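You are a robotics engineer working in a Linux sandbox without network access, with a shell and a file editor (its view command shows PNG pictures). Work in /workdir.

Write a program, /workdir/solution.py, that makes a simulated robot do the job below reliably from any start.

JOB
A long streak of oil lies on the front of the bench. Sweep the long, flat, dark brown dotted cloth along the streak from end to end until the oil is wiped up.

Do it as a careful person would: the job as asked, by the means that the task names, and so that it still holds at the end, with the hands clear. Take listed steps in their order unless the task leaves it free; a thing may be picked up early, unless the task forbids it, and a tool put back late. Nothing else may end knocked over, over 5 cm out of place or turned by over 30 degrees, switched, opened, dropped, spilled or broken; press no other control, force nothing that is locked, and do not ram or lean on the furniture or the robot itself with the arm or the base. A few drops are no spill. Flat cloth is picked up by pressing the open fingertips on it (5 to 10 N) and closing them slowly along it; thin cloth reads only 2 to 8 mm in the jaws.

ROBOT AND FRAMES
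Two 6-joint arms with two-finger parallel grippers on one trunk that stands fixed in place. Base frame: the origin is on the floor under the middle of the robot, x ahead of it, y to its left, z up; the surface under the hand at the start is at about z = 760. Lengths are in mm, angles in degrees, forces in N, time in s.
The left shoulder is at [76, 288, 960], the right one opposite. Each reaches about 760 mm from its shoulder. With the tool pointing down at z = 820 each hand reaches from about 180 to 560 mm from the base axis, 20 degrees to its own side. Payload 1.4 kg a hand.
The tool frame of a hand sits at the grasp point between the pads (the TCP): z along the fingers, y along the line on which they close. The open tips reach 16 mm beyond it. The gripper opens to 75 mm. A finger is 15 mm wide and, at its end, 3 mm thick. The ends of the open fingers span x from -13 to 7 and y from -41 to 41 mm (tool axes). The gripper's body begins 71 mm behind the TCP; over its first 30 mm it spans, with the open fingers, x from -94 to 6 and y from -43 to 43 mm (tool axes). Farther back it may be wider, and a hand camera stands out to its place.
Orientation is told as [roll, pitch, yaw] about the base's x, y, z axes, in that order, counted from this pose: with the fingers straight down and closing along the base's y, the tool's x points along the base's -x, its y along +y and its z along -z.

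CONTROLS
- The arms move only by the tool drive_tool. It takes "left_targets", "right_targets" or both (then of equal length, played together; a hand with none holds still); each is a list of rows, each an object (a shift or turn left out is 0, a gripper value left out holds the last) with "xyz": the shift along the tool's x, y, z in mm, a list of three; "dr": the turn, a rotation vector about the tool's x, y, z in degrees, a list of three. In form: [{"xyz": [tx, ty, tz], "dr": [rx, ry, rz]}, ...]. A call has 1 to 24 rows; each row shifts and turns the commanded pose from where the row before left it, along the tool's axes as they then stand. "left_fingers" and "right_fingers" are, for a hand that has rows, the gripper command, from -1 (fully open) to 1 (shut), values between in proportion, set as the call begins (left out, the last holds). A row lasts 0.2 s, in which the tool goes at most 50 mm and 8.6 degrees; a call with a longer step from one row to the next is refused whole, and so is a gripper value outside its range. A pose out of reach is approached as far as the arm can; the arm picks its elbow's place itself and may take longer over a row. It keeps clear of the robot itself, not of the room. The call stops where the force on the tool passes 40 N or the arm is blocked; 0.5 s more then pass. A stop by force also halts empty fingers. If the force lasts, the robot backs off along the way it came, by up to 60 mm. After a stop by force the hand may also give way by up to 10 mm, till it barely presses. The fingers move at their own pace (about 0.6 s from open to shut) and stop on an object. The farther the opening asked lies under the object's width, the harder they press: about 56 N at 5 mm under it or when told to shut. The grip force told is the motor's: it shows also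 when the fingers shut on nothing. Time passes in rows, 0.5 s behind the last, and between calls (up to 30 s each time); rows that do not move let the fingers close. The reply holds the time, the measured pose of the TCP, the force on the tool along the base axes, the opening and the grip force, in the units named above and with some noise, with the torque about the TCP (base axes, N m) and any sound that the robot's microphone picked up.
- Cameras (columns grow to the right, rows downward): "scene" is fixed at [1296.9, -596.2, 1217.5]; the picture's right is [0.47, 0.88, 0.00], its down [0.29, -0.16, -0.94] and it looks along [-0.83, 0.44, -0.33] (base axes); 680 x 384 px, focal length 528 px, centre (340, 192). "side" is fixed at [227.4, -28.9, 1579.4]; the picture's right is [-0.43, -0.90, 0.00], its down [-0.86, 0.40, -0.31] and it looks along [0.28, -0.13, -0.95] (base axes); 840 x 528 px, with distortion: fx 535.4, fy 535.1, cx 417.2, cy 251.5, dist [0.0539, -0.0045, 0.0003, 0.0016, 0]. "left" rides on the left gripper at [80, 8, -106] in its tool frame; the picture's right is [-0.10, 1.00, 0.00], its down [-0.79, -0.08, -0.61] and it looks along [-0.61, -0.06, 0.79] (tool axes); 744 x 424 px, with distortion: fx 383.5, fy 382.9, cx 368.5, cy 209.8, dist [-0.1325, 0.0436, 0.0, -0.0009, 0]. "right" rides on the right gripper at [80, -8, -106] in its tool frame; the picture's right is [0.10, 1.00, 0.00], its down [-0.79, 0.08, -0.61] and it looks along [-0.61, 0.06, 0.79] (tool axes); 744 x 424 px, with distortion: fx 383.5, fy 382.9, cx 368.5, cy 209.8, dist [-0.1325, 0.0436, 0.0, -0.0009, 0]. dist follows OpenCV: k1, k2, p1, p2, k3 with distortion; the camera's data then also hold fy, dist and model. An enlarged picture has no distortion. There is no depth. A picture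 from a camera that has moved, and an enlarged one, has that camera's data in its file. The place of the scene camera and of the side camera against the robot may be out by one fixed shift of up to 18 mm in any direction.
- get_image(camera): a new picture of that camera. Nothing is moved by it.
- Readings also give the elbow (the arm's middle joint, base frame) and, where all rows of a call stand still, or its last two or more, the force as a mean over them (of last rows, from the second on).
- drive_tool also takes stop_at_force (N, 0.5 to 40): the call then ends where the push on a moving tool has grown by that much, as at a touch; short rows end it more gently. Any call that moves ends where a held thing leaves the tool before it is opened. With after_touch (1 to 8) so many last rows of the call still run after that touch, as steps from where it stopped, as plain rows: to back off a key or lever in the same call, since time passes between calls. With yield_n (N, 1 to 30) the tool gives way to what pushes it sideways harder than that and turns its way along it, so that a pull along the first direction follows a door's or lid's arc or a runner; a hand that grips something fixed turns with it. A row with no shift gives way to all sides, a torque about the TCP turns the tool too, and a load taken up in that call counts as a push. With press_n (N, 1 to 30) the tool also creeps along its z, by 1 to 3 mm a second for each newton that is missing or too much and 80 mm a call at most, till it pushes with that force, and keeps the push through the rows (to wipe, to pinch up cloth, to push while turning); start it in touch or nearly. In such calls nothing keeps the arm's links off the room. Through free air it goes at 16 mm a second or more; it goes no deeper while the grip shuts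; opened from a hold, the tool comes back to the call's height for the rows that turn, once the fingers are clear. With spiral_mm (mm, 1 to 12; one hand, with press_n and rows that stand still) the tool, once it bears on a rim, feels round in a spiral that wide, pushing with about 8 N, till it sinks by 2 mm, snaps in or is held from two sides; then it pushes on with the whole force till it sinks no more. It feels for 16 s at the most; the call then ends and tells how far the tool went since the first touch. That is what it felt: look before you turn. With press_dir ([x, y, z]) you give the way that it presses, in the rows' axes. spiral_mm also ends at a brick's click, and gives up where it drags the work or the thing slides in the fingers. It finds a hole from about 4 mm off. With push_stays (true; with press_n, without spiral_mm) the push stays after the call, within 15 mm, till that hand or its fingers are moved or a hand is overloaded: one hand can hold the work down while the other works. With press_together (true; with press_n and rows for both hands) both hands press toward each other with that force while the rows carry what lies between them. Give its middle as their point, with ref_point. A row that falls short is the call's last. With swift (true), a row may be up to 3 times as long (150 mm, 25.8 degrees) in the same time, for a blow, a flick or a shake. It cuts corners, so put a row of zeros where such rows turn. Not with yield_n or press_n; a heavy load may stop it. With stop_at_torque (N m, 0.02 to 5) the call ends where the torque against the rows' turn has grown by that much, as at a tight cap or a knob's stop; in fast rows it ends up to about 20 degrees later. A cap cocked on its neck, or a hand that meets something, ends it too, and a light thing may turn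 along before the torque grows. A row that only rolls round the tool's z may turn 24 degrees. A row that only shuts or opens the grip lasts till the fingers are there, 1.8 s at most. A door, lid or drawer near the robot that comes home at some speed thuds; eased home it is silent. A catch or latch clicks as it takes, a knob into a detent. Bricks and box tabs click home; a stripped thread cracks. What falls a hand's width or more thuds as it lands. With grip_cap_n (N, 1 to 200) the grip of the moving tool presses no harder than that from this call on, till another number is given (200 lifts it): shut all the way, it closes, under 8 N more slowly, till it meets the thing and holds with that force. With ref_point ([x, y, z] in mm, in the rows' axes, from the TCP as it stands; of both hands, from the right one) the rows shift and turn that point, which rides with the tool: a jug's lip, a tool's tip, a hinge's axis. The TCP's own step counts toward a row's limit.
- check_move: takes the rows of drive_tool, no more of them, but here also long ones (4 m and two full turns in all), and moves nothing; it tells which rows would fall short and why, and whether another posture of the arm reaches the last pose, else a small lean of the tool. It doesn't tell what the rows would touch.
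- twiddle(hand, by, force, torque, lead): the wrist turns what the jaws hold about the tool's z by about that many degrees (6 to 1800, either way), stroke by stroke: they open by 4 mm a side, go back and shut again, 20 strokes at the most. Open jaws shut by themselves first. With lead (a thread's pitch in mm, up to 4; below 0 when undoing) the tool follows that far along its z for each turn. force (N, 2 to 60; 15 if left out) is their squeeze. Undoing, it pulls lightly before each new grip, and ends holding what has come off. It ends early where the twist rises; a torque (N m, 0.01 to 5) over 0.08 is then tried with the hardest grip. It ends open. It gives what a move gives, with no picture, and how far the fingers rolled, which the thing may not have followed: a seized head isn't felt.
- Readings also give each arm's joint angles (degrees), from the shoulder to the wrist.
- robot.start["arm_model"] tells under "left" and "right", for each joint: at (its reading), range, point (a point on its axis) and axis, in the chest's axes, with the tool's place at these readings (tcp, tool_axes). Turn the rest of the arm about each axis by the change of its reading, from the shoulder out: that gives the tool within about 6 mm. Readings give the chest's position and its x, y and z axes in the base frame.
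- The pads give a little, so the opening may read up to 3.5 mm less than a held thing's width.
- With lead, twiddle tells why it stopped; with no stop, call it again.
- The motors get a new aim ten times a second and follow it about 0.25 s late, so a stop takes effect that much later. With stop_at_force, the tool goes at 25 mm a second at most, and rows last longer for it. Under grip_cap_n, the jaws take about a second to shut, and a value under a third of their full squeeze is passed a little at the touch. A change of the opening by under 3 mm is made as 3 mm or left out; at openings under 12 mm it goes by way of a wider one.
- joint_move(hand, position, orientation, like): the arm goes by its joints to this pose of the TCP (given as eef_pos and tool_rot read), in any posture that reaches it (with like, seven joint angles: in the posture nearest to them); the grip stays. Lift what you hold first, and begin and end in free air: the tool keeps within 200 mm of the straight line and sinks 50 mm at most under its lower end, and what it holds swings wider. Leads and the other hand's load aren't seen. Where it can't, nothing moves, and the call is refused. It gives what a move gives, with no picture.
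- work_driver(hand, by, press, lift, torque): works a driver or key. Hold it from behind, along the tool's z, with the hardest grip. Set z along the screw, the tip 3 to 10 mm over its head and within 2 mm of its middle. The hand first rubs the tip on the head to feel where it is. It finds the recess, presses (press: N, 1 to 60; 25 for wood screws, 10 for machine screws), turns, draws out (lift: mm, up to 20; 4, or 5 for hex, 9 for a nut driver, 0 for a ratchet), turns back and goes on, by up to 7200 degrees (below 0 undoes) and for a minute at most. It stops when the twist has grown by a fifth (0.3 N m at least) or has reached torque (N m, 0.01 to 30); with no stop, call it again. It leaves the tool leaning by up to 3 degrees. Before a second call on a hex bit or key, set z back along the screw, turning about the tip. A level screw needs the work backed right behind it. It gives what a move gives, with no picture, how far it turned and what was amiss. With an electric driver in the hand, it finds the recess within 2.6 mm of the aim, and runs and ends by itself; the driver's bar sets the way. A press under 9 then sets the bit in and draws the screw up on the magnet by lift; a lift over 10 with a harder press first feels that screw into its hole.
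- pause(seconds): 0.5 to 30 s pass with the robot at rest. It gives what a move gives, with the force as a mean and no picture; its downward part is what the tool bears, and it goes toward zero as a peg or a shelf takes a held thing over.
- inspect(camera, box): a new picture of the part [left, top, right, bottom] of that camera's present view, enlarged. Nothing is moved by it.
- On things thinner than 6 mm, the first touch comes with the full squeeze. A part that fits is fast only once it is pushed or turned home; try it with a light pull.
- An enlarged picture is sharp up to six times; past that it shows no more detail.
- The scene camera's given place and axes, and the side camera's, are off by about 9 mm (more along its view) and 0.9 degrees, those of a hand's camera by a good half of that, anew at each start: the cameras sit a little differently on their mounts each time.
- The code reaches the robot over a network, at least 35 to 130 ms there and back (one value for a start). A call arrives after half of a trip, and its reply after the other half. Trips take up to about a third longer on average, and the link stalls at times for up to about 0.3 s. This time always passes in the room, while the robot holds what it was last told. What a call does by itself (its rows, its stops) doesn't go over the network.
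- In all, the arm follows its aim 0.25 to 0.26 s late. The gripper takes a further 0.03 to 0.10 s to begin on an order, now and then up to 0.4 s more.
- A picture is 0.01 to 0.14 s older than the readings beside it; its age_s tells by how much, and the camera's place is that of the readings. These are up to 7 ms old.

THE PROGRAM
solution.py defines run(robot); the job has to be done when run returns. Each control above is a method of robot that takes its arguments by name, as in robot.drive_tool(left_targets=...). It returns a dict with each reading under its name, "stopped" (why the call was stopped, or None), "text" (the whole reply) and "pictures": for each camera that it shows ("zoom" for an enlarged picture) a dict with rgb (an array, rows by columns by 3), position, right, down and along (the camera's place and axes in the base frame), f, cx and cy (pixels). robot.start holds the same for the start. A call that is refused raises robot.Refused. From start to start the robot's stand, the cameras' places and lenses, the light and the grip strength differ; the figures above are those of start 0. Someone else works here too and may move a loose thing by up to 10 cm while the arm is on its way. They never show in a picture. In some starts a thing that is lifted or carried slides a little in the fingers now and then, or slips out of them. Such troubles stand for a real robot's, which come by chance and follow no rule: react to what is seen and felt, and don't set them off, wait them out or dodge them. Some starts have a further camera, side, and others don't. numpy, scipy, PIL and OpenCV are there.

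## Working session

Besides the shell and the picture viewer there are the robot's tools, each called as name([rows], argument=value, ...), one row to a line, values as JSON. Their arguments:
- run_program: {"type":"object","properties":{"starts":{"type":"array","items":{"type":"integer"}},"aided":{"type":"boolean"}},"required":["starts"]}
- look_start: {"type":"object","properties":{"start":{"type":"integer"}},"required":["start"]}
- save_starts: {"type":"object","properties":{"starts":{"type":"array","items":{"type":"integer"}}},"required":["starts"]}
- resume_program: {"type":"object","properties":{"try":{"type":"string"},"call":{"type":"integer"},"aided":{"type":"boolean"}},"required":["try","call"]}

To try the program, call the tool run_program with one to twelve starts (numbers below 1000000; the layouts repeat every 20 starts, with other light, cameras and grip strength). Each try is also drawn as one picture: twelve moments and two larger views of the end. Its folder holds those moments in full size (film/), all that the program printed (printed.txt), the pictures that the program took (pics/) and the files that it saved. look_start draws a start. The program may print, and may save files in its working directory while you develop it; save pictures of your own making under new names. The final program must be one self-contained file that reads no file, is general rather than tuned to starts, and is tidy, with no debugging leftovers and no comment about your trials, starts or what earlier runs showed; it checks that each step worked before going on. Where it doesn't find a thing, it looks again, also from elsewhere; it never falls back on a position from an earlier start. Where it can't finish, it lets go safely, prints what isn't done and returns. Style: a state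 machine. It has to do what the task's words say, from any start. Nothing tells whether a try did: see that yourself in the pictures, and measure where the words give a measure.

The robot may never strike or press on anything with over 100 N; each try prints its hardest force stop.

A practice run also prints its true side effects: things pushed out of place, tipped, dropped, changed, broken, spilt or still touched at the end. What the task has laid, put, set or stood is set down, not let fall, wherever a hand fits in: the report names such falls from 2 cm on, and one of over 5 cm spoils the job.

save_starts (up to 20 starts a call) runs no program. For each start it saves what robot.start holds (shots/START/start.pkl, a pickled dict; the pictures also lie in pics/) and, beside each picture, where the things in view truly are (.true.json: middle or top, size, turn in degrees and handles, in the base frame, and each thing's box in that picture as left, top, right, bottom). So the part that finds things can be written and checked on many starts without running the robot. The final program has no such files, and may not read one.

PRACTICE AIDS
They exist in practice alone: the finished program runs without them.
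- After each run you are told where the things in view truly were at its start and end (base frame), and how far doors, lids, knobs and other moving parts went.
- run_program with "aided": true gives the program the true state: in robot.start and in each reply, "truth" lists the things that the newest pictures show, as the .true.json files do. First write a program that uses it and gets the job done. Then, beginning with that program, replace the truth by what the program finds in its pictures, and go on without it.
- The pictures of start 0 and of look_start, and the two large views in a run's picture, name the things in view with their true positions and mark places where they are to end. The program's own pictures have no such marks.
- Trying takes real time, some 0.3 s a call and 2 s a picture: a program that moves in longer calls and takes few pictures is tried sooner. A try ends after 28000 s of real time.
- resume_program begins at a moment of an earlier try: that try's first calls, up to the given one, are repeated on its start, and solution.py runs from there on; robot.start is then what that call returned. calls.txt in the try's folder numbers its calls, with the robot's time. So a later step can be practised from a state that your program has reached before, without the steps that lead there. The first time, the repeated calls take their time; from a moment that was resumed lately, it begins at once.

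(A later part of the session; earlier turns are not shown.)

View /workdir/runs/005_start13/film.png

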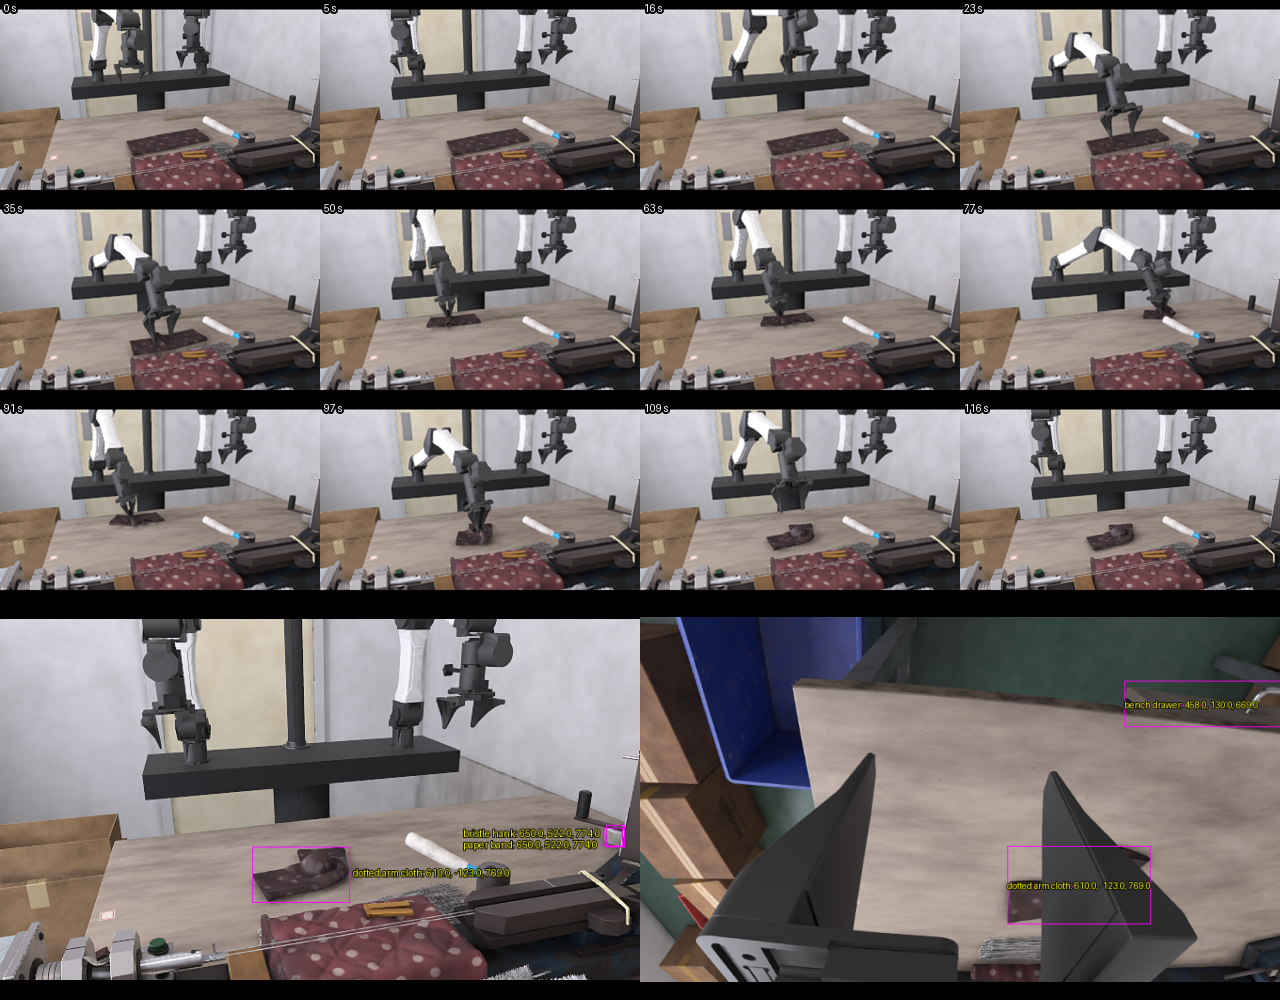

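View /workdir/dev/sheet.png

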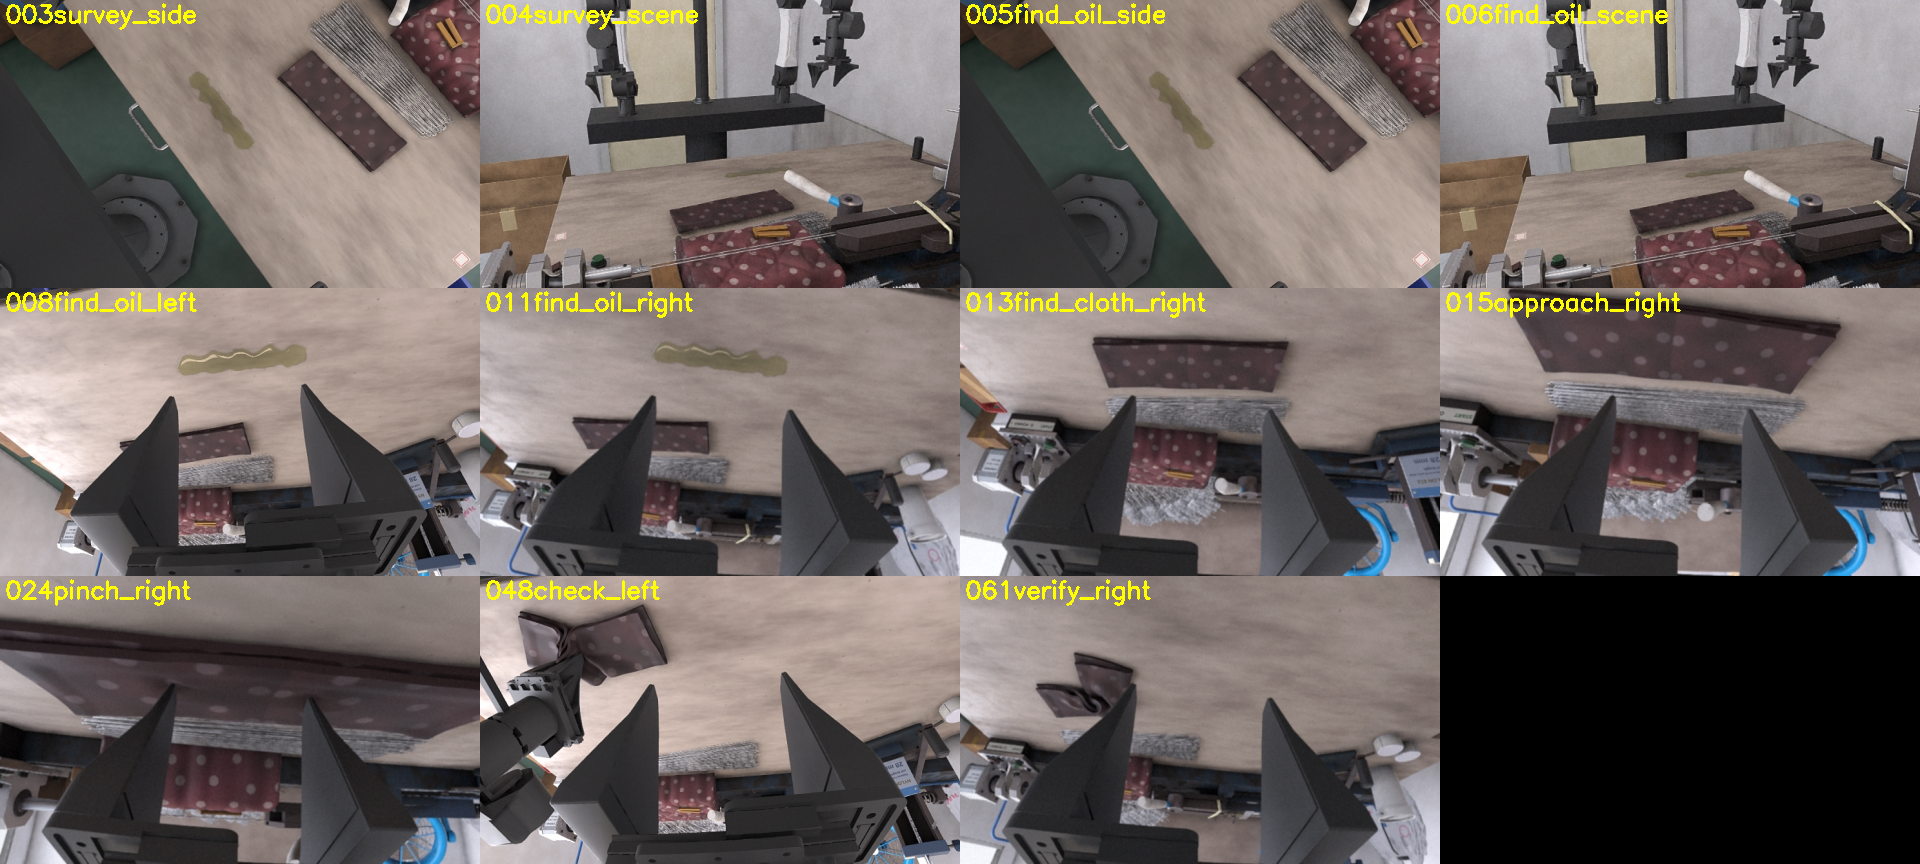

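```bash
cd /workdir && cat dev/main.py
```

```text
"""Wipe the streak of oil off the bench with the dark brown dotted cloth.

One hand (the wiper) pinches the cloth in its middle, draws it to one end of
the streak and sweeps it from end to end and back under a light push. The other
hand (the watcher) looks whether oil is left. Then the cloth is laid back.
Lengths are in mm, angles in degrees and forces in N, all in the base frame.
"""
from enum import Enum, auto

import cv2
import numpy as np
from scipy import ndimage
from scipy.optimize import least_squares
from scipy.spatial.transform import Rotation

BENCH_Z = 760.0
CLOTH_Z = BENCH_Z + 6.0

# The part of the bench's plane onto which pictures are mapped.
CELL = 2.0
GRID = np.stack(np.meshgrid(np.arange(240, 860, CELL), np.arange(-560, 560, CELL), indexing="ij"), -1)

TIP_AHEAD = 16.0            # from the TCP to the fingertips
HALF_OPENING = 38.0         # from the TCP to each open fingertip
TOOL_DOWN = np.diag([-1.0, 1.0, -1.0])
MOST_LEAN = 42              # any more brings the hand camera too near the bench
LEAST_ELBOW = 45.0          # a straighter arm cannot feel or follow well
EASY_REACH = 600.0          # from the arm's own axis, with a moderate lean
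FAST, SWEEP, SLOW = 35.0, 16.0, 8.0     # mm a row
FAR_LOOK, NEAR_LOOK = 380.0, 260.0      # from the hand camera to what it looks at

PINCH_PUSH, WIPE_PUSH = 6.0, 2.5
EDGE_MARGIN = 30.0          # from a pinching fingertip to the cloth's edge
RUN_UP, OVERRUN = 150.0, 30.0           # the pinch's way before and beyond the streak
LEAST_ROUNDS, MOST_ROUNDS = 2, 7        # a round is a stroke there and one back
MOST_PINCHES, MOST_APPROACHES = 8, 16


def distance(a, b):
    return float(np.linalg.norm(np.subtract(a, b)))


def unit(vector):
    return vector / np.linalg.norm(vector)


def direction(heading):
    return np.array([np.cos(np.radians(heading)), np.sin(np.radians(heading))])


def heading_of(vector):
    return float(np.degrees(np.arctan2(vector[1], vector[0])))


def orientation(lean, heading, yaw):
    """The tool's axes: fingers down and turned by yaw, then leaning out toward heading."""
    hinge = np.radians(lean) * np.append(direction(heading - 90), 0)
    return (Rotation.from_rotvec(hinge) * Rotation.from_euler("z", yaw, degrees=True)).as_matrix() @ TOOL_DOWN


def turn_between(start, end):
    """The rotation vector (radians, base axes) that takes one set of axes to another."""
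    return Rotation.from_matrix(end @ start.T).as_rotvec()


def turned(axes, turn):
    return Rotation.from_rotvec(turn).as_matrix() @ axes


# ---------------------------------------------------------------- seeing

def grid_pixels(picture, height):
    """The pixel of each grid cell at that height, and whether it lies in the picture."""
    rows, columns = picture["rgb"].shape[:2]
    rays = np.dstack([GRID, np.full(GRID.shape[:2], height)]) - picture["position"]
    depth = np.maximum(rays @ picture["along"], 1.0)
    x, y = rays @ picture["right"] / depth, rays @ picture["down"] / depth
    r2 = x * x + y * y
    in_lens = r2 < (0.8 * columns / picture["f"]) ** 2
    k1, k2, p1, p2, k3 = np.zeros(5) if picture.get("dist") is None else picture["dist"]
    gain = 1 + r2 * (k1 + r2 * (k2 + r2 * k3))
    u = picture["cx"] + picture["f"] * (x * gain + 2 * p1 * x * y + p2 * (r2 + 2 * x * x))
    v = picture["cy"] + (picture.get("fy") or picture["f"]) * (y * gain + 2 * p2 * x * y + p1 * (r2 + 2 * y * y))
    seen = in_lens & (u >= 0) & (u <= columns - 1) & (v >= 0) & (v <= rows - 1)
    return np.where(seen[..., None], np.dstack([u, v]), 0).astype(np.float32), seen


def grown(mask, by):
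    return ndimage.distance_transform_edt(~mask) * CELL <= by


def blobs(mask, least_area):
    labels, _ = ndimage.label(mask)
    large = np.flatnonzero(np.bincount(labels.ravel()) * CELL ** 2 >= least_area)
    return [labels == label for label in large if label]


class Patch:
    """A region of the bench's plane, with its long axis pointing to the robot's left."""

    def __init__(self, mask):
        self.mask = mask
        points = GRID[mask]
        self.area = len(points) * CELL ** 2
        self.centre = points.mean(0)
        axis = np.linalg.eigh(np.cov(points.T))[1][:, 1]
        self.axis = axis if axis[1] >= 0 else -axis
        self.length = float(np.ptp(points @ self.axis))


class View:
    """A picture mapped onto a level plane, its cells sorted by their colour against the bare bench's."""

    def __init__(self, picture, height=BENCH_Z, bench_tone=None):
        pixels, seen = grid_pixels(picture, height)
        smooth = cv2.GaussianBlur(picture["rgb"].astype(np.float32), (0, 0), 1.2)
        log = np.log(cv2.remap(smooth, pixels, None, cv2.INTER_LINEAR) + 2)
        tone = np.dstack([log[..., 1], log[..., 0] - log[..., 1], log[..., 2] - log[..., 1]])
        if bench_tone is None:
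            tones = tone[seen] if seen.any() else tone[0]
            bench_tone = np.median(tones[tones[:, 0] > np.percentile(tones[:, 0], 80) - 0.5], 0)
        self.bench_tone = bench_tone
        light, red, blue = np.moveaxis(tone - bench_tone, -1, 0)

        self.cloth = seen & (light < -0.3) & (red > 0.02) & (red < 0.26) & (blue > 0.03)
        plain = seen & (np.abs(light) < 0.65) & (np.abs(red) < 0.07)
        self.bare = plain & (blue > -0.05) & (blue < 0.1)
        # Oil is yellower than the bare bench right around it, whatever the sheen there.
        weight = self.bare.astype(np.float32)
        around = ndimage.uniform_filter(blue * weight, 41) / (ndimage.uniform_filter(weight, 41) + 1e-3)
        self.oil = plain & (blue - around < -0.055)
        self.light = light

    def surround(self, mask):
        """The share of bare bench around a region."""
        return self.bare[grown(mask, 16) & ~grown(mask, 6)].mean()

    def find_cloth(self):
        solid = ndimage.binary_closing(ndimage.binary_opening(self.cloth, iterations=2), iterations=4)
        found = [ndimage.binary_fill_holes(mask) for mask in blobs(solid, 5000)]
        found = [Patch(mask) for mask in found if self.surround(mask) > 0.35]
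        return max((patch for patch in found if patch.area < 70000),
                   key=lambda patch: patch.area * self.surround(patch.mask) ** 2, default=None)

    def find_oil(self):
        solid = ndimage.binary_closing(ndimage.binary_opening(self.oil), iterations=5)
        found = [Patch(mask) for mask in blobs(solid, 1000)
                 if self.surround(mask) > 0.6 and np.percentile(self.light[mask], 25) < -0.05]
        return max((patch for patch in found if patch.length ** 2 > 2 * patch.area),
                   key=lambda patch: patch.area, default=None)

    def shows(self, patch):
        """Whether the bench is in plain view where the patch was."""
        return (self.bare | self.oil)[patch.mask].mean() > 0.9

    def oil_near(self, patch):
        """The points on and around the patch where oil lies."""
        spots = blobs(self.oil & grown(patch.mask, 40), 20)
        return GRID[np.any(spots, 0)] if spots else np.empty((0, 2))

    def cloth_at(self, spot):
        return self.cloth[np.linalg.norm(GRID - spot, axis=-1) < 12].mean() > 0.6


# ---------------------------------------------------------------- moving

class Hand:
    """One arm, steered by the point between its fingertips.

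    The joints are soft, so the commanded pose (aim, aim_axes) is kept apart from
    the measured one (tip, axes): aiming below the bench is what makes the push.
    """

    def __init__(self, robot, name):
        self.robot, self.name = robot, name
        self.side = 1 if name == "left" else -1
        self.model = robot.start["arm_model"][name]
        self.chest = np.array(robot.start["chest position"])
        self.base = (self.chest + self.model["point"][0])[:2]
        self.read(robot.start)
        self.aim, self.aim_axes = self.tip, self.axes

        # The camera's place and the middle of its free view, clear of the fingers, in the tool's axes.
        picture = robot.start["pictures"][name]
        self.eye = self.axes.T @ (picture["position"] - self.tip)
        top_ray = self.axes.T @ (picture["along"] - picture["down"] * picture["cy"] / picture["f"])
        self.sight = unit(unit(top_ray * [1, 0, 1]) + unit(-self.eye * [1, 0, 1]))

    def read(self, reply):
        self.axes = Rotation.from_euler("xyz", reply[self.name + "_tool_rot"], degrees=True).as_matrix() @ TOOL_DOWN
        self.tip = np.array(reply[self.name + "_eef_pos"]) + TIP_AHEAD * self.axes[:, 2]
        self.opening = reply[self.name + "_grip_width"]
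        self.push = (reply.get(self.name + "_mean force") or reply[self.name + "_ft_force"])[2]

    @property
    def holds(self):
        return 1.5 < self.opening < 35

    def pose_at(self, angles):
        """The fingertips' place and the tool's axes at these joint angles."""
        model = self.model
        tcp, axes = np.array(model["tcp"]), np.array(model["tool_axes"]).T
        for joint in reversed(range(len(angles))):
            change = np.radians(angles[joint] - model["at"][joint])
            turn = cv2.Rodrigues(change * np.array(model["axis"][joint]))[0]
            tcp, axes = model["point"][joint] + turn @ (tcp - model["point"][joint]), turn @ axes
        return self.chest + tcp + TIP_AHEAD * axes[:, 2], axes

    def reaches(self, tip, axes):
        """Whether the arm takes this pose with room to spare in each joint."""
        low, high = (np.array(self.model["range"], float) + [4, -4]).T
        low[3] = LEAST_ELBOW
        moving = low < high
        angles = np.array(self.model["at"], float)

        def miss(values):
            angles[moving] = values
            at, at_axes = self.pose_at(angles)
            return np.append(at - tip, 200 * turn_between(axes, at_axes))

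        guess = np.clip(angles, low, high)[moving]
        return least_squares(miss, guess, bounds=(low[moving], high[moving]), ftol=1e-3, max_nfev=40).cost < 1

    def leaning(self, tip, heading, yaw, least):
        """The most upright axes in which the fingertips reach that point, or None."""
        options = (orientation(lean, heading, yaw) for lean in range(least, MOST_LEAN + 1, 2))
        return next((axes for axes in options if self.reaches(tip, axes)), None)

    def drive(self, rows, fingers=None):
        """Play the rows. False if they were cut short; the aim is then the measured pose."""
        for first in range(0, len(rows), 24):
            order = {self.name + "_targets": rows[first:first + 24]}
            if fingers is not None:
                order[self.name + "_fingers"] = fingers
            reply = self.robot.drive_tool(**order)
            self.read(reply)
            if reply["stopped"]:
                self.aim, self.aim_axes = self.tip, self.axes
                return False
        return True

    def follow(self, poses, pace, rest=0):
        """Lead the aim in straight lines through the poses, then stand still for rest rows."""
        rows = []
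        for tip, axes in poses:
            start, start_axes = self.aim, self.aim_axes
            shift, turn = np.subtract(tip, start), turn_between(start_axes, axes)
            count = int(max(np.linalg.norm(shift) / pace, np.degrees(np.linalg.norm(turn)) / (pace / 6))) + 1
            for step in range(1, count + 1):
                at, at_axes = start + shift * step / count, turned(start_axes, turn * step / count)
                tcp_shift = at - self.aim - TIP_AHEAD * (at_axes - self.aim_axes)[:, 2]
                rows.append({"xyz": (self.aim_axes.T @ tcp_shift).tolist(),
                             "dr": np.degrees(self.aim_axes.T @ turn / count).tolist()})
                self.aim, self.aim_axes = at, at_axes
        return self.drive(rows + [{"xyz": [0, 0, 0]}] * rest)

    def fly(self, tip, axes):
        """Go to a pose in free air, and correct once if the arm ends up well off it."""
        for _ in range(2):
            if not self.follow([(tip, axes)], FAST, rest=1):
                return False
            if distance(self.tip, tip) < 20 and np.linalg.norm(turn_between(self.axes, axes)) < 0.1:
                return True
            self.aim, self.aim_axes = self.tip, self.axes
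        return False

    def set_fingers(self, steps):
        return all(self.drive([{"xyz": [0, 0, 0]}] * 2, fingers) for fingers in steps)

    def press(self, spot, axes, push):
        """Lower the fingertips onto the spot till they push that hard, holding place and lean as the wrist gives."""
        if not self.follow([([*spot, BENCH_Z + 45], axes), ([*spot, BENCH_Z + 22], axes)], SLOW, rest=3):
            return False
        friction = self.push
        while self.aim[2] > BENCH_Z - 60:
            aim = self.aim + [*np.clip(0.5 * (spot - self.tip[:2]), -6, 6), -7]
            aim_axes = turned(self.aim_axes, 0.5 * turn_between(self.axes, axes))
            if not self.follow([(aim, aim_axes)], SLOW, rest=3):
                return False
            if self.push - friction >= push and self.tip[2] < BENCH_Z + 25:
                return True
        return False

    def let_go(self):
        """Open the fingers where they are, which spreads the pinched fold, and rise clear of the cloth."""
        self.set_fingers([0.3, -0.3, -1] if self.holds else [-1])
        if self.tip[2] < BENCH_Z + 90:
            back = 40 * unit(self.base - self.tip[:2])
            self.follow([([*self.tip[:2], BENCH_Z + 30], self.axes),
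                         ([*(self.tip[:2] + back), BENCH_Z + 110], self.axes)], SWEEP)

    def park(self):
        home = np.array([300, 340 * self.side, BENCH_Z + 190])
        return distance(self.tip, home) < 20 or self.fly(home, orientation(0, 0, 0))

    def look(self, height=BENCH_Z, bench_tone=None):
        return View(self.robot.get_image(camera=self.name)["pictures"][self.name], height, bench_tone)

    def look_at(self, spot, height, reach, heading=0.0, least_lean=14):
        """A view of the spot from that far away, or None if the arm cannot get there."""
        for lean in range(least_lean, MOST_LEAN + 1, 2):
            axes = orientation(lean, heading, heading)
            tip = np.array([*spot, height]) - axes @ (reach * self.sight + self.eye)
            if self.reaches(tip, axes):
                return self.look(height) if self.fly(tip, axes) else None
        return None


def plan_pinch(hand, cloth):
    """Where to pinch the cloth: near its middle, both fingertips well on it and level.

    Gives the spot, the heading and the tool's axes; the axes are None if it is out of reach.
    """
    outward = heading_of(cloth.centre - hand.base)
    heading = float(np.clip(heading_of(cloth.axis) - 90, outward - 25, outward + 25))
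    inside = ndimage.distance_transform_edt(cloth.mask) * CELL
    finger = HALF_OPENING / CELL * direction(heading + 90)
    margin = np.min([ndimage.shift(inside, side * finger, order=0) for side in (-1, 0, 1)], 0)
    spots = GRID[cloth.mask & (margin >= min(EDGE_MARGIN, 0.8 * margin.max()))]
    stretch = np.maximum(np.linalg.norm(spots - hand.base, axis=1) - EASY_REACH, 0)
    spot = spots[np.argmin((stretch / 15) ** 2 + (np.linalg.norm(spots - cloth.centre, axis=1) / 25) ** 2)]
    return spot, heading, hand.leaning([*spot, BENCH_Z + 15], heading, heading, 20)


# ---------------------------------------------------------------- the job

class State(Enum):
    SURVEY = auto()
    FIND_OIL = auto()
    FIND_CLOTH = auto()
    APPROACH = auto()
    PINCH = auto()
    CARRY = auto()
    SWEEP = auto()
    CHECK = auto()
    RECOVER = auto()
    PUT_BACK = auto()
    VERIFY = auto()
    GIVE_UP = auto()
    DONE = auto()


class Job:
    """The state machine: each state's method does one step, checks it and names the next state."""

    def __init__(self, robot):
        self.robot = robot
        self.wiper, self.watcher = Hand(robot, "right"), Hand(robot, "left")
        self.fixed_cameras = [name for name in ("side", "scene") if name in robot.start["pictures"]]
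        self.streak_seen = {}       # the streak as each hand's camera saw it before the wiping
        self.streak_centre = self.streak_axis = self.streak_length = None
        self.cloth = self.cloth_hint = self.cloth_home = None
        self.pinch_plan = self.bench_tone = None
        self.grip_yaw = 0.0         # the tool's yaw at which the held cloth lies along the streak
        self.bias = np.zeros(2)     # the strokes' shift toward oil that was missed
        self.rounds = self.pinches = self.approaches = 0
        self.wiped = False
        self.trouble = None

    def run(self):
        state = State.SURVEY
        while state is not State.DONE:
            try:
                state = getattr(self, state.name.lower())()
            except self.robot.Refused as refusal:
                state = State.DONE if state is State.GIVE_UP else self.fail(f"a call was refused ({refusal})")

    # Helpers of the states

    def fail(self, trouble):
        self.trouble = trouble
        return State.GIVE_UP

    def from_fixed_cameras(self, find, height):
        views = (View(self.robot.get_image(camera=name)["pictures"][name], height) for name in self.fixed_cameras)
        return [patch for patch in map(find, views) if patch is not None]

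    def places_to_look(self, hand, find, height, hint):
        if hint is not None:
            yield hint
        hand.park()
        for patch in self.from_fixed_cameras(find, height):
            yield patch.centre
        for y in (150 * hand.side, -50 * hand.side):
            for x in (420, 540, 660):
                yield np.array([x, y])

    def search(self, hand, find, height, hint):
        """Look about with the hand's camera till the thing lies in the middle of its free view."""
        for spot in self.places_to_look(hand, find, height, hint):
            for _ in range(3):
                view = hand.look_at(spot, height, FAR_LOOK)
                patch = view and find(view)
                if patch is None:
                    break
                if distance(patch.centre, spot) < 35:
                    return patch
                spot = patch.centre
        return None

    def oil_left(self, hand):
        """Where the hand's camera still sees oil, from the streak's middle; None if it has no view of the streak."""
        streak = self.streak_seen.get(hand.name)
        view = streak and hand.look_at(streak.centre, BENCH_Z, FAR_LOOK)
        if view is None or not view.shows(streak):
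            return None
        return view.oil_near(streak) - streak.centre

    def stroke_ends(self, aside=0.0):
        """The ends of a stroke along the streak. At the first, on the wiper's side, the cloth is off the streak."""
        along = -self.wiper.side * self.streak_axis
        middle = self.streak_centre + self.bias + aside * direction(heading_of(self.streak_axis) - 90)
        half = self.streak_length / 2
        return middle - (half + RUN_UP) * along, middle + (half + OVERRUN) * along

    def wiping_axes(self, spot):
        outward = heading_of(spot - self.wiper.base)
        return self.wiper.leaning([*spot, BENCH_Z], outward, self.grip_yaw, 22)

    def stroke(self, start, end, offset):
        """The poses from start to end, as far as the arm reaches, with the aim offset from them."""
        poses = [(np.append(spot, 0) + offset, self.wiping_axes(spot)) for spot in np.linspace(start, end, 6)]
        return [pose for pose in poses if pose[1] is not None]

    def drag_to(self, spot, axes):
        """Ease the push and draw the cloth over the bench; True if it is still in the fingers there."""
        hand = self.wiper
        eased = ([*hand.tip[:2], BENCH_Z + 20], hand.axes)
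        return hand.follow([eased, ([*spot, BENCH_Z + 25], axes)], SWEEP) and hand.holds

    # States

    def survey(self):
        """Clear the view, see roughly where the cloth is and give the wiping to the nearer hand."""
        if not (self.wiper.park() and self.watcher.park()):
            return self.fail("the hands could not be moved aside")
        found = self.from_fixed_cameras(View.find_cloth, CLOTH_Z)
        if found:
            self.cloth_hint = found[0].centre
            self.wiper, self.watcher = sorted((self.wiper, self.watcher),
                                              key=lambda hand: distance(hand.base, self.cloth_hint))
        return State.FIND_OIL

    def find_oil(self):
        """Measure the streak with all cameras, since each of them is a little off."""
        fixed = self.from_fixed_cameras(View.find_oil, BENCH_Z)
        hint = fixed[0].centre if fixed else None
        for hand in (self.watcher, self.wiper):
            streak = self.search(hand, View.find_oil, BENCH_Z, hint)
            if streak is not None:
                self.streak_seen[hand.name], hint = streak, streak.centre
            if hand is self.watcher and not hand.park():
                return self.fail("the other hand could not be moved aside")
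        if not self.streak_seen:
            return self.fail("the streak of oil was not found")
        found = [*self.streak_seen.values(), *(patch for patch in fixed if distance(patch.centre, hint) < 80)]
        self.streak_centre = np.median([patch.centre for patch in found], 0)
        self.streak_axis = unit(np.median([patch.axis for patch in found], 0))
        self.streak_length = max(patch.length for patch in self.streak_seen.values())
        return State.FIND_CLOTH

    def find_cloth(self):
        self.cloth = self.search(self.wiper, View.find_cloth, CLOTH_Z, self.cloth_hint)
        return State.APPROACH if self.cloth else self.fail("the cloth was not found")

    def approach(self):
        """Hover before the cloth and make sure that it still lies where it was seen."""
        self.approaches += 1
        if self.approaches > MOST_APPROACHES or self.pinches >= MOST_PINCHES:
            return self.fail("the cloth could not be got into the fingers and kept there")
        self.cloth_hint = self.cloth.centre
        _, heading, axes = plan_pinch(self.wiper, self.cloth)
        if axes is None:
            if plan_pinch(self.watcher, self.cloth)[2] is None or not self.wiper.park():
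                return self.fail("the cloth lies out of reach")
            self.wiper, self.watcher = self.watcher, self.wiper
            return State.FIND_CLOTH
        view = self.wiper.look_at(self.cloth.centre, CLOTH_Z, NEAR_LOOK, heading, 24)
        cloth = view and view.find_cloth()
        if cloth is None:
            return State.FIND_CLOTH
        self.cloth_hint = cloth.centre
        if distance(cloth.centre, self.cloth.centre) > 35 or cloth.area < 0.6 * self.cloth.area:
            return State.FIND_CLOTH
        self.cloth, self.bench_tone = cloth, view.bench_tone
        self.pinch_plan = plan_pinch(self.wiper, cloth)
        return State.APPROACH if self.pinch_plan[2] is None else State.PINCH

    def pinch(self):
        """Press the open fingertips on the cloth and close them slowly."""
        hand = self.wiper
        spot, heading, axes = self.pinch_plan
        self.pinches += 1
        if not (hand.press(spot, axes, PINCH_PUSH)
                and hand.look(hand.tip[2], self.bench_tone).cloth_at(hand.tip[:2])
                and hand.set_fingers([-0.6, -0.2, 0.2, 0.6, 1])
                and hand.holds):
            return State.RECOVER
        if self.cloth_home is None:
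            self.cloth_home = spot, heading
        askew = (heading_of(self.streak_axis) - heading_of(self.cloth.axis) + 90) % 180 - 90
        self.grip_yaw = heading + float(np.clip(askew, -30, 30))
        return State.CARRY

    def carry(self):
        """Bring the cloth to the near end of the streak."""
        start, end = self.stroke_ends()
        axes = self.wiping_axes(start)
        if axes is None or self.wiping_axes(end - OVERRUN * unit(end - start)) is None:
            return self.fail("the streak lies out of reach")
        return State.SWEEP if self.drag_to(start, axes) else State.RECOVER

    def sweep(self):
        """One round: along the whole streak and back, under a light push."""
        hand = self.wiper
        start, _ = self.stroke_ends()
        axes = self.wiping_axes(start)
        if axes is None:
            return self.fail("the rest of the oil lies out of reach")
        if not (hand.press(start, axes, WIPE_PUSH) and hand.holds):
            return State.RECOVER
        offset = hand.aim - np.append(start, 0)
        aside = 12.0 * (self.rounds % 2)
        there, back = self.stroke_ends(aside), self.stroke_ends(-aside)[::-1]
        for ends in (there, back):
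            if not (hand.follow(self.stroke(*ends, offset), SWEEP) and hand.holds):
                return State.RECOVER
        self.rounds += 1
        return State.SWEEP if self.rounds < LEAST_ROUNDS else State.CHECK

    def check(self):
        """Let the other hand look at the streak; aim the next round at what is left."""
        left = self.oil_left(self.watcher)
        if not self.watcher.park():
            return self.fail("the other hand could not be moved aside")
        if left is None or len(left) == 0 or self.rounds >= MOST_ROUNDS:
            self.wiped = left is not None and len(left) == 0
            return State.PUT_BACK
        self.aim_at(left)
        return State.SWEEP

    def aim_at(self, left):
        across = direction(heading_of(self.streak_axis) - 90)
        self.bias = across * float(np.clip(self.bias @ across + 1.5 * left.mean(0) @ across, -45, 45))

    def recover(self):
        """The cloth is not, or no longer, in the fingers: rise and find it anew."""
        self.cloth_hint = self.wiper.tip[:2]
        self.wiper.let_go()
        return State.FIND_CLOTH

    def put_back(self):
        """Lay the cloth down a little short of where it lay, clear of what is behind that place."""
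        hand = self.wiper
        spot, heading = self.cloth_home
        spot = spot - 25 * direction(heading)
        axes = hand.leaning([*spot, BENCH_Z + 15], heading, heading, 20)
        if axes is not None and self.drag_to(spot, axes):
            hand.press(spot, axes, WIPE_PUSH)
        self.cloth_hint = hand.tip[:2]
        hand.let_go()
        return State.VERIFY

    def verify(self):
        """Look at the streak once more, with the hand that is now free, and withdraw."""
        left = self.oil_left(self.wiper)
        if left is not None:
            self.wiped = len(left) == 0
        if self.wiped:
            self.wiper.park()
            print("Done: the oil is wiped up and the cloth lies on the bench.")
            return State.DONE
        if self.rounds >= MOST_ROUNDS:
            return self.fail("the bench was not seen clean after the last round")
        if left is not None:
            self.aim_at(left)
        return State.FIND_CLOTH

    def give_up(self):
        print(f"Not done: the oil is not known to be wiped up, because {self.trouble}.")
        for hand in (self.watcher, self.wiper):
            hand.let_go()
            hand.park()
        return State.DONE


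def run(robot):
    Job(robot).run()
```

```bash
cd /workdir && cat dev/wrap.py && cat dev/sheet.py && ls runs runs/*005* | head -60
```

```text
# ---- development wrapper (not part of the final program)
import pickle as _pk
np.set_printoptions(precision=1, suppress=True, linewidth=200)
_LOG = open('log.txt', 'w')
def _p(*a): print(*a, file=_LOG, flush=True)
class _Spy:
    def __init__(s, robot): s._r = robot; s.n = 0; s.state = ''; s.job = None
    def __getattr__(s, k): return getattr(s._r, k)
    def _truth(s, r):
        for th in r.get('truth') or []:
            if 'cloth' in th['name']: return f" TRUE {th['centre']} top {th['top_z']} open {th['lies_open']}"
        return ''
    def drive_tool(s, **k):
        r = s._r.drive_tool(**k); s.n += 1
        h = 'left' if 'left_targets' in k else 'right'
        hand = [x for x in (s.job.wiper, s.job.watcher) if x.name == h][0]
        R = Rotation.from_euler('xyz', r[h + '_tool_rot'], degrees=True).as_matrix() @ TOOL_DOWN
        tip = np.array(r[h + '_eef_pos']) + 16 * R[:, 2]
        cam = tip + R @ hand.eye
        _p(f"{s.n:3d} {r['t']:6.1f} {s.state:10s} {h[0]} n={len(k[h+'_targets']):2d} aim={hand.aim}{Rotation.from_matrix(hand.aim_axes@TOOL_DOWN).as_euler('xyz',degrees=True)} tip={tip} rot={r[h+'_tool_rot']} camh={cam[2]-760:.0f} F={r.get(h+'_mean force') or r[h+'_ft_force']} w={r[h+'_grip_width']} g={r[h+'_finger_force']:.0f} el={r[h+'_joint angles'][3]}" + s._truth(r) + (f" STOP {r['stopped']}" if r['stopped'] else ''))
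        if r['stopped']: print(s.n, s.state, 'STOP', r['stopped'])
        return r
    def get_image(s, camera):
        r = s._r.get_image(camera=camera); s.n += 1
        p = dict(r['pictures'][camera]); p['truth'] = r.get('truth'); p['state'] = s.state
        for h in ('left', 'right'):
            for k in ('_eef_pos', '_tool_rot'): p[h + k] = r.get(h + k)
        _pk.dump(p, open(f'snap_{s.n:03d}{s.state}_{camera}.pkl', 'wb'))
        _p(f"{s.n:3d} image {camera}" + s._truth(r))
        return r
def run(robot):
    spy = _Spy(robot); job = Job(spy); spy.job = job; trail = []
    for st in State:
        if st is State.DONE: continue
        def wrap(f, name):
            def g():
                spy.state = name; nxt = f(); trail.append(name)
                if name == 'find_oil': print('streak', job.streak_centre, job.streak_axis * 100, job.streak_length, {k: v.centre for k, v in job.streak_seen.items()})
                if name in ('find_cloth', 'approach') and job.cloth: _p(name, job.cloth.centre, job.cloth.area, job.pinch_plan and job.pinch_plan[:2])
                if name == 'pinch': print('pinch', job.pinch_plan[0], 'cloth', job.cloth.centre, 'w', job.wiper.opening, '->', nxt.name)
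                return nxt
            return g
        setattr(job, st.name.lower(), wrap(getattr(job, st.name.lower()), st.name.lower()))
    _hook(job, spy)
    job.run()
    print(' '.join(trail))
def _hook(job, spy): pass
import sys,glob,pickle,cv2,numpy as np,os
d=sys.argv[1]; pat=sys.argv[2] if len(sys.argv)>2 else '*'; cols=int(sys.argv[3]) if len(sys.argv)>3 else 3
W=1920//cols; H=int(W*0.6)
ims=[]
for f in sorted(glob.glob(f'{d}/snap_{pat}.pkl')):
    p=pickle.load(open(f,'rb')); im=cv2.resize(p['rgb'][:,:,::-1],(W,H),interpolation=cv2.INTER_AREA)
    cv2.putText(im,os.path.basename(f)[5:-4],(5,22),0,0.8,(0,255,255),2); ims.append(im)
while len(ims)%cols: ims.append(np.zeros_like(ims[0]))
cv2.imwrite('dev/sheet.png',np.vstack([np.hstack(ims[i:i+cols]) for i in range(0,len(ims),cols)]))
runs:
002_start0
003_start0
005_start0
005_start13
005_start18
005_start2

runs/005_start0:
calls.txt
film
film.png
log.txt
pics
printed.txt
snap_003survey_side.pkl
snap_004survey_scene.pkl
snap_005find_oil_side.pkl
snap_006find_oil_scene.pkl
snap_008find_oil_left.pkl
snap_011find_oil_right.pkl
snap_013find_cloth_right.pkl
snap_015approach_right.pkl
snap_026pinch_right.pkl
snap_052check_left.pkl
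snap_066verify_right.pkl
solution.py

runs/005_start13:
calls.txt
film
film.png
log.txt
pics
printed.txt
snap_003survey_side.pkl
snap_004survey_scene.pkl
snap_005find_oil_side.pkl
snap_006find_oil_scene.pkl
snap_008find_oil_left.pkl
snap_011find_oil_right.pkl
snap_013find_cloth_right.pkl
snap_015approach_right.pkl
snap_024pinch_right.pkl
snap_048check_left.pkl
snap_061verify_right.pkl
solution.py

runs/005_start18:
calls.txt
film
film.png
log.txt
pics
printed.txt
snap_003survey_side.pkl
snap_004survey_scene.pkl
snap_005find_oil_side.pkl
snap_006find_oil_scene.pkl
snap_008find_oil_left.pkl
```

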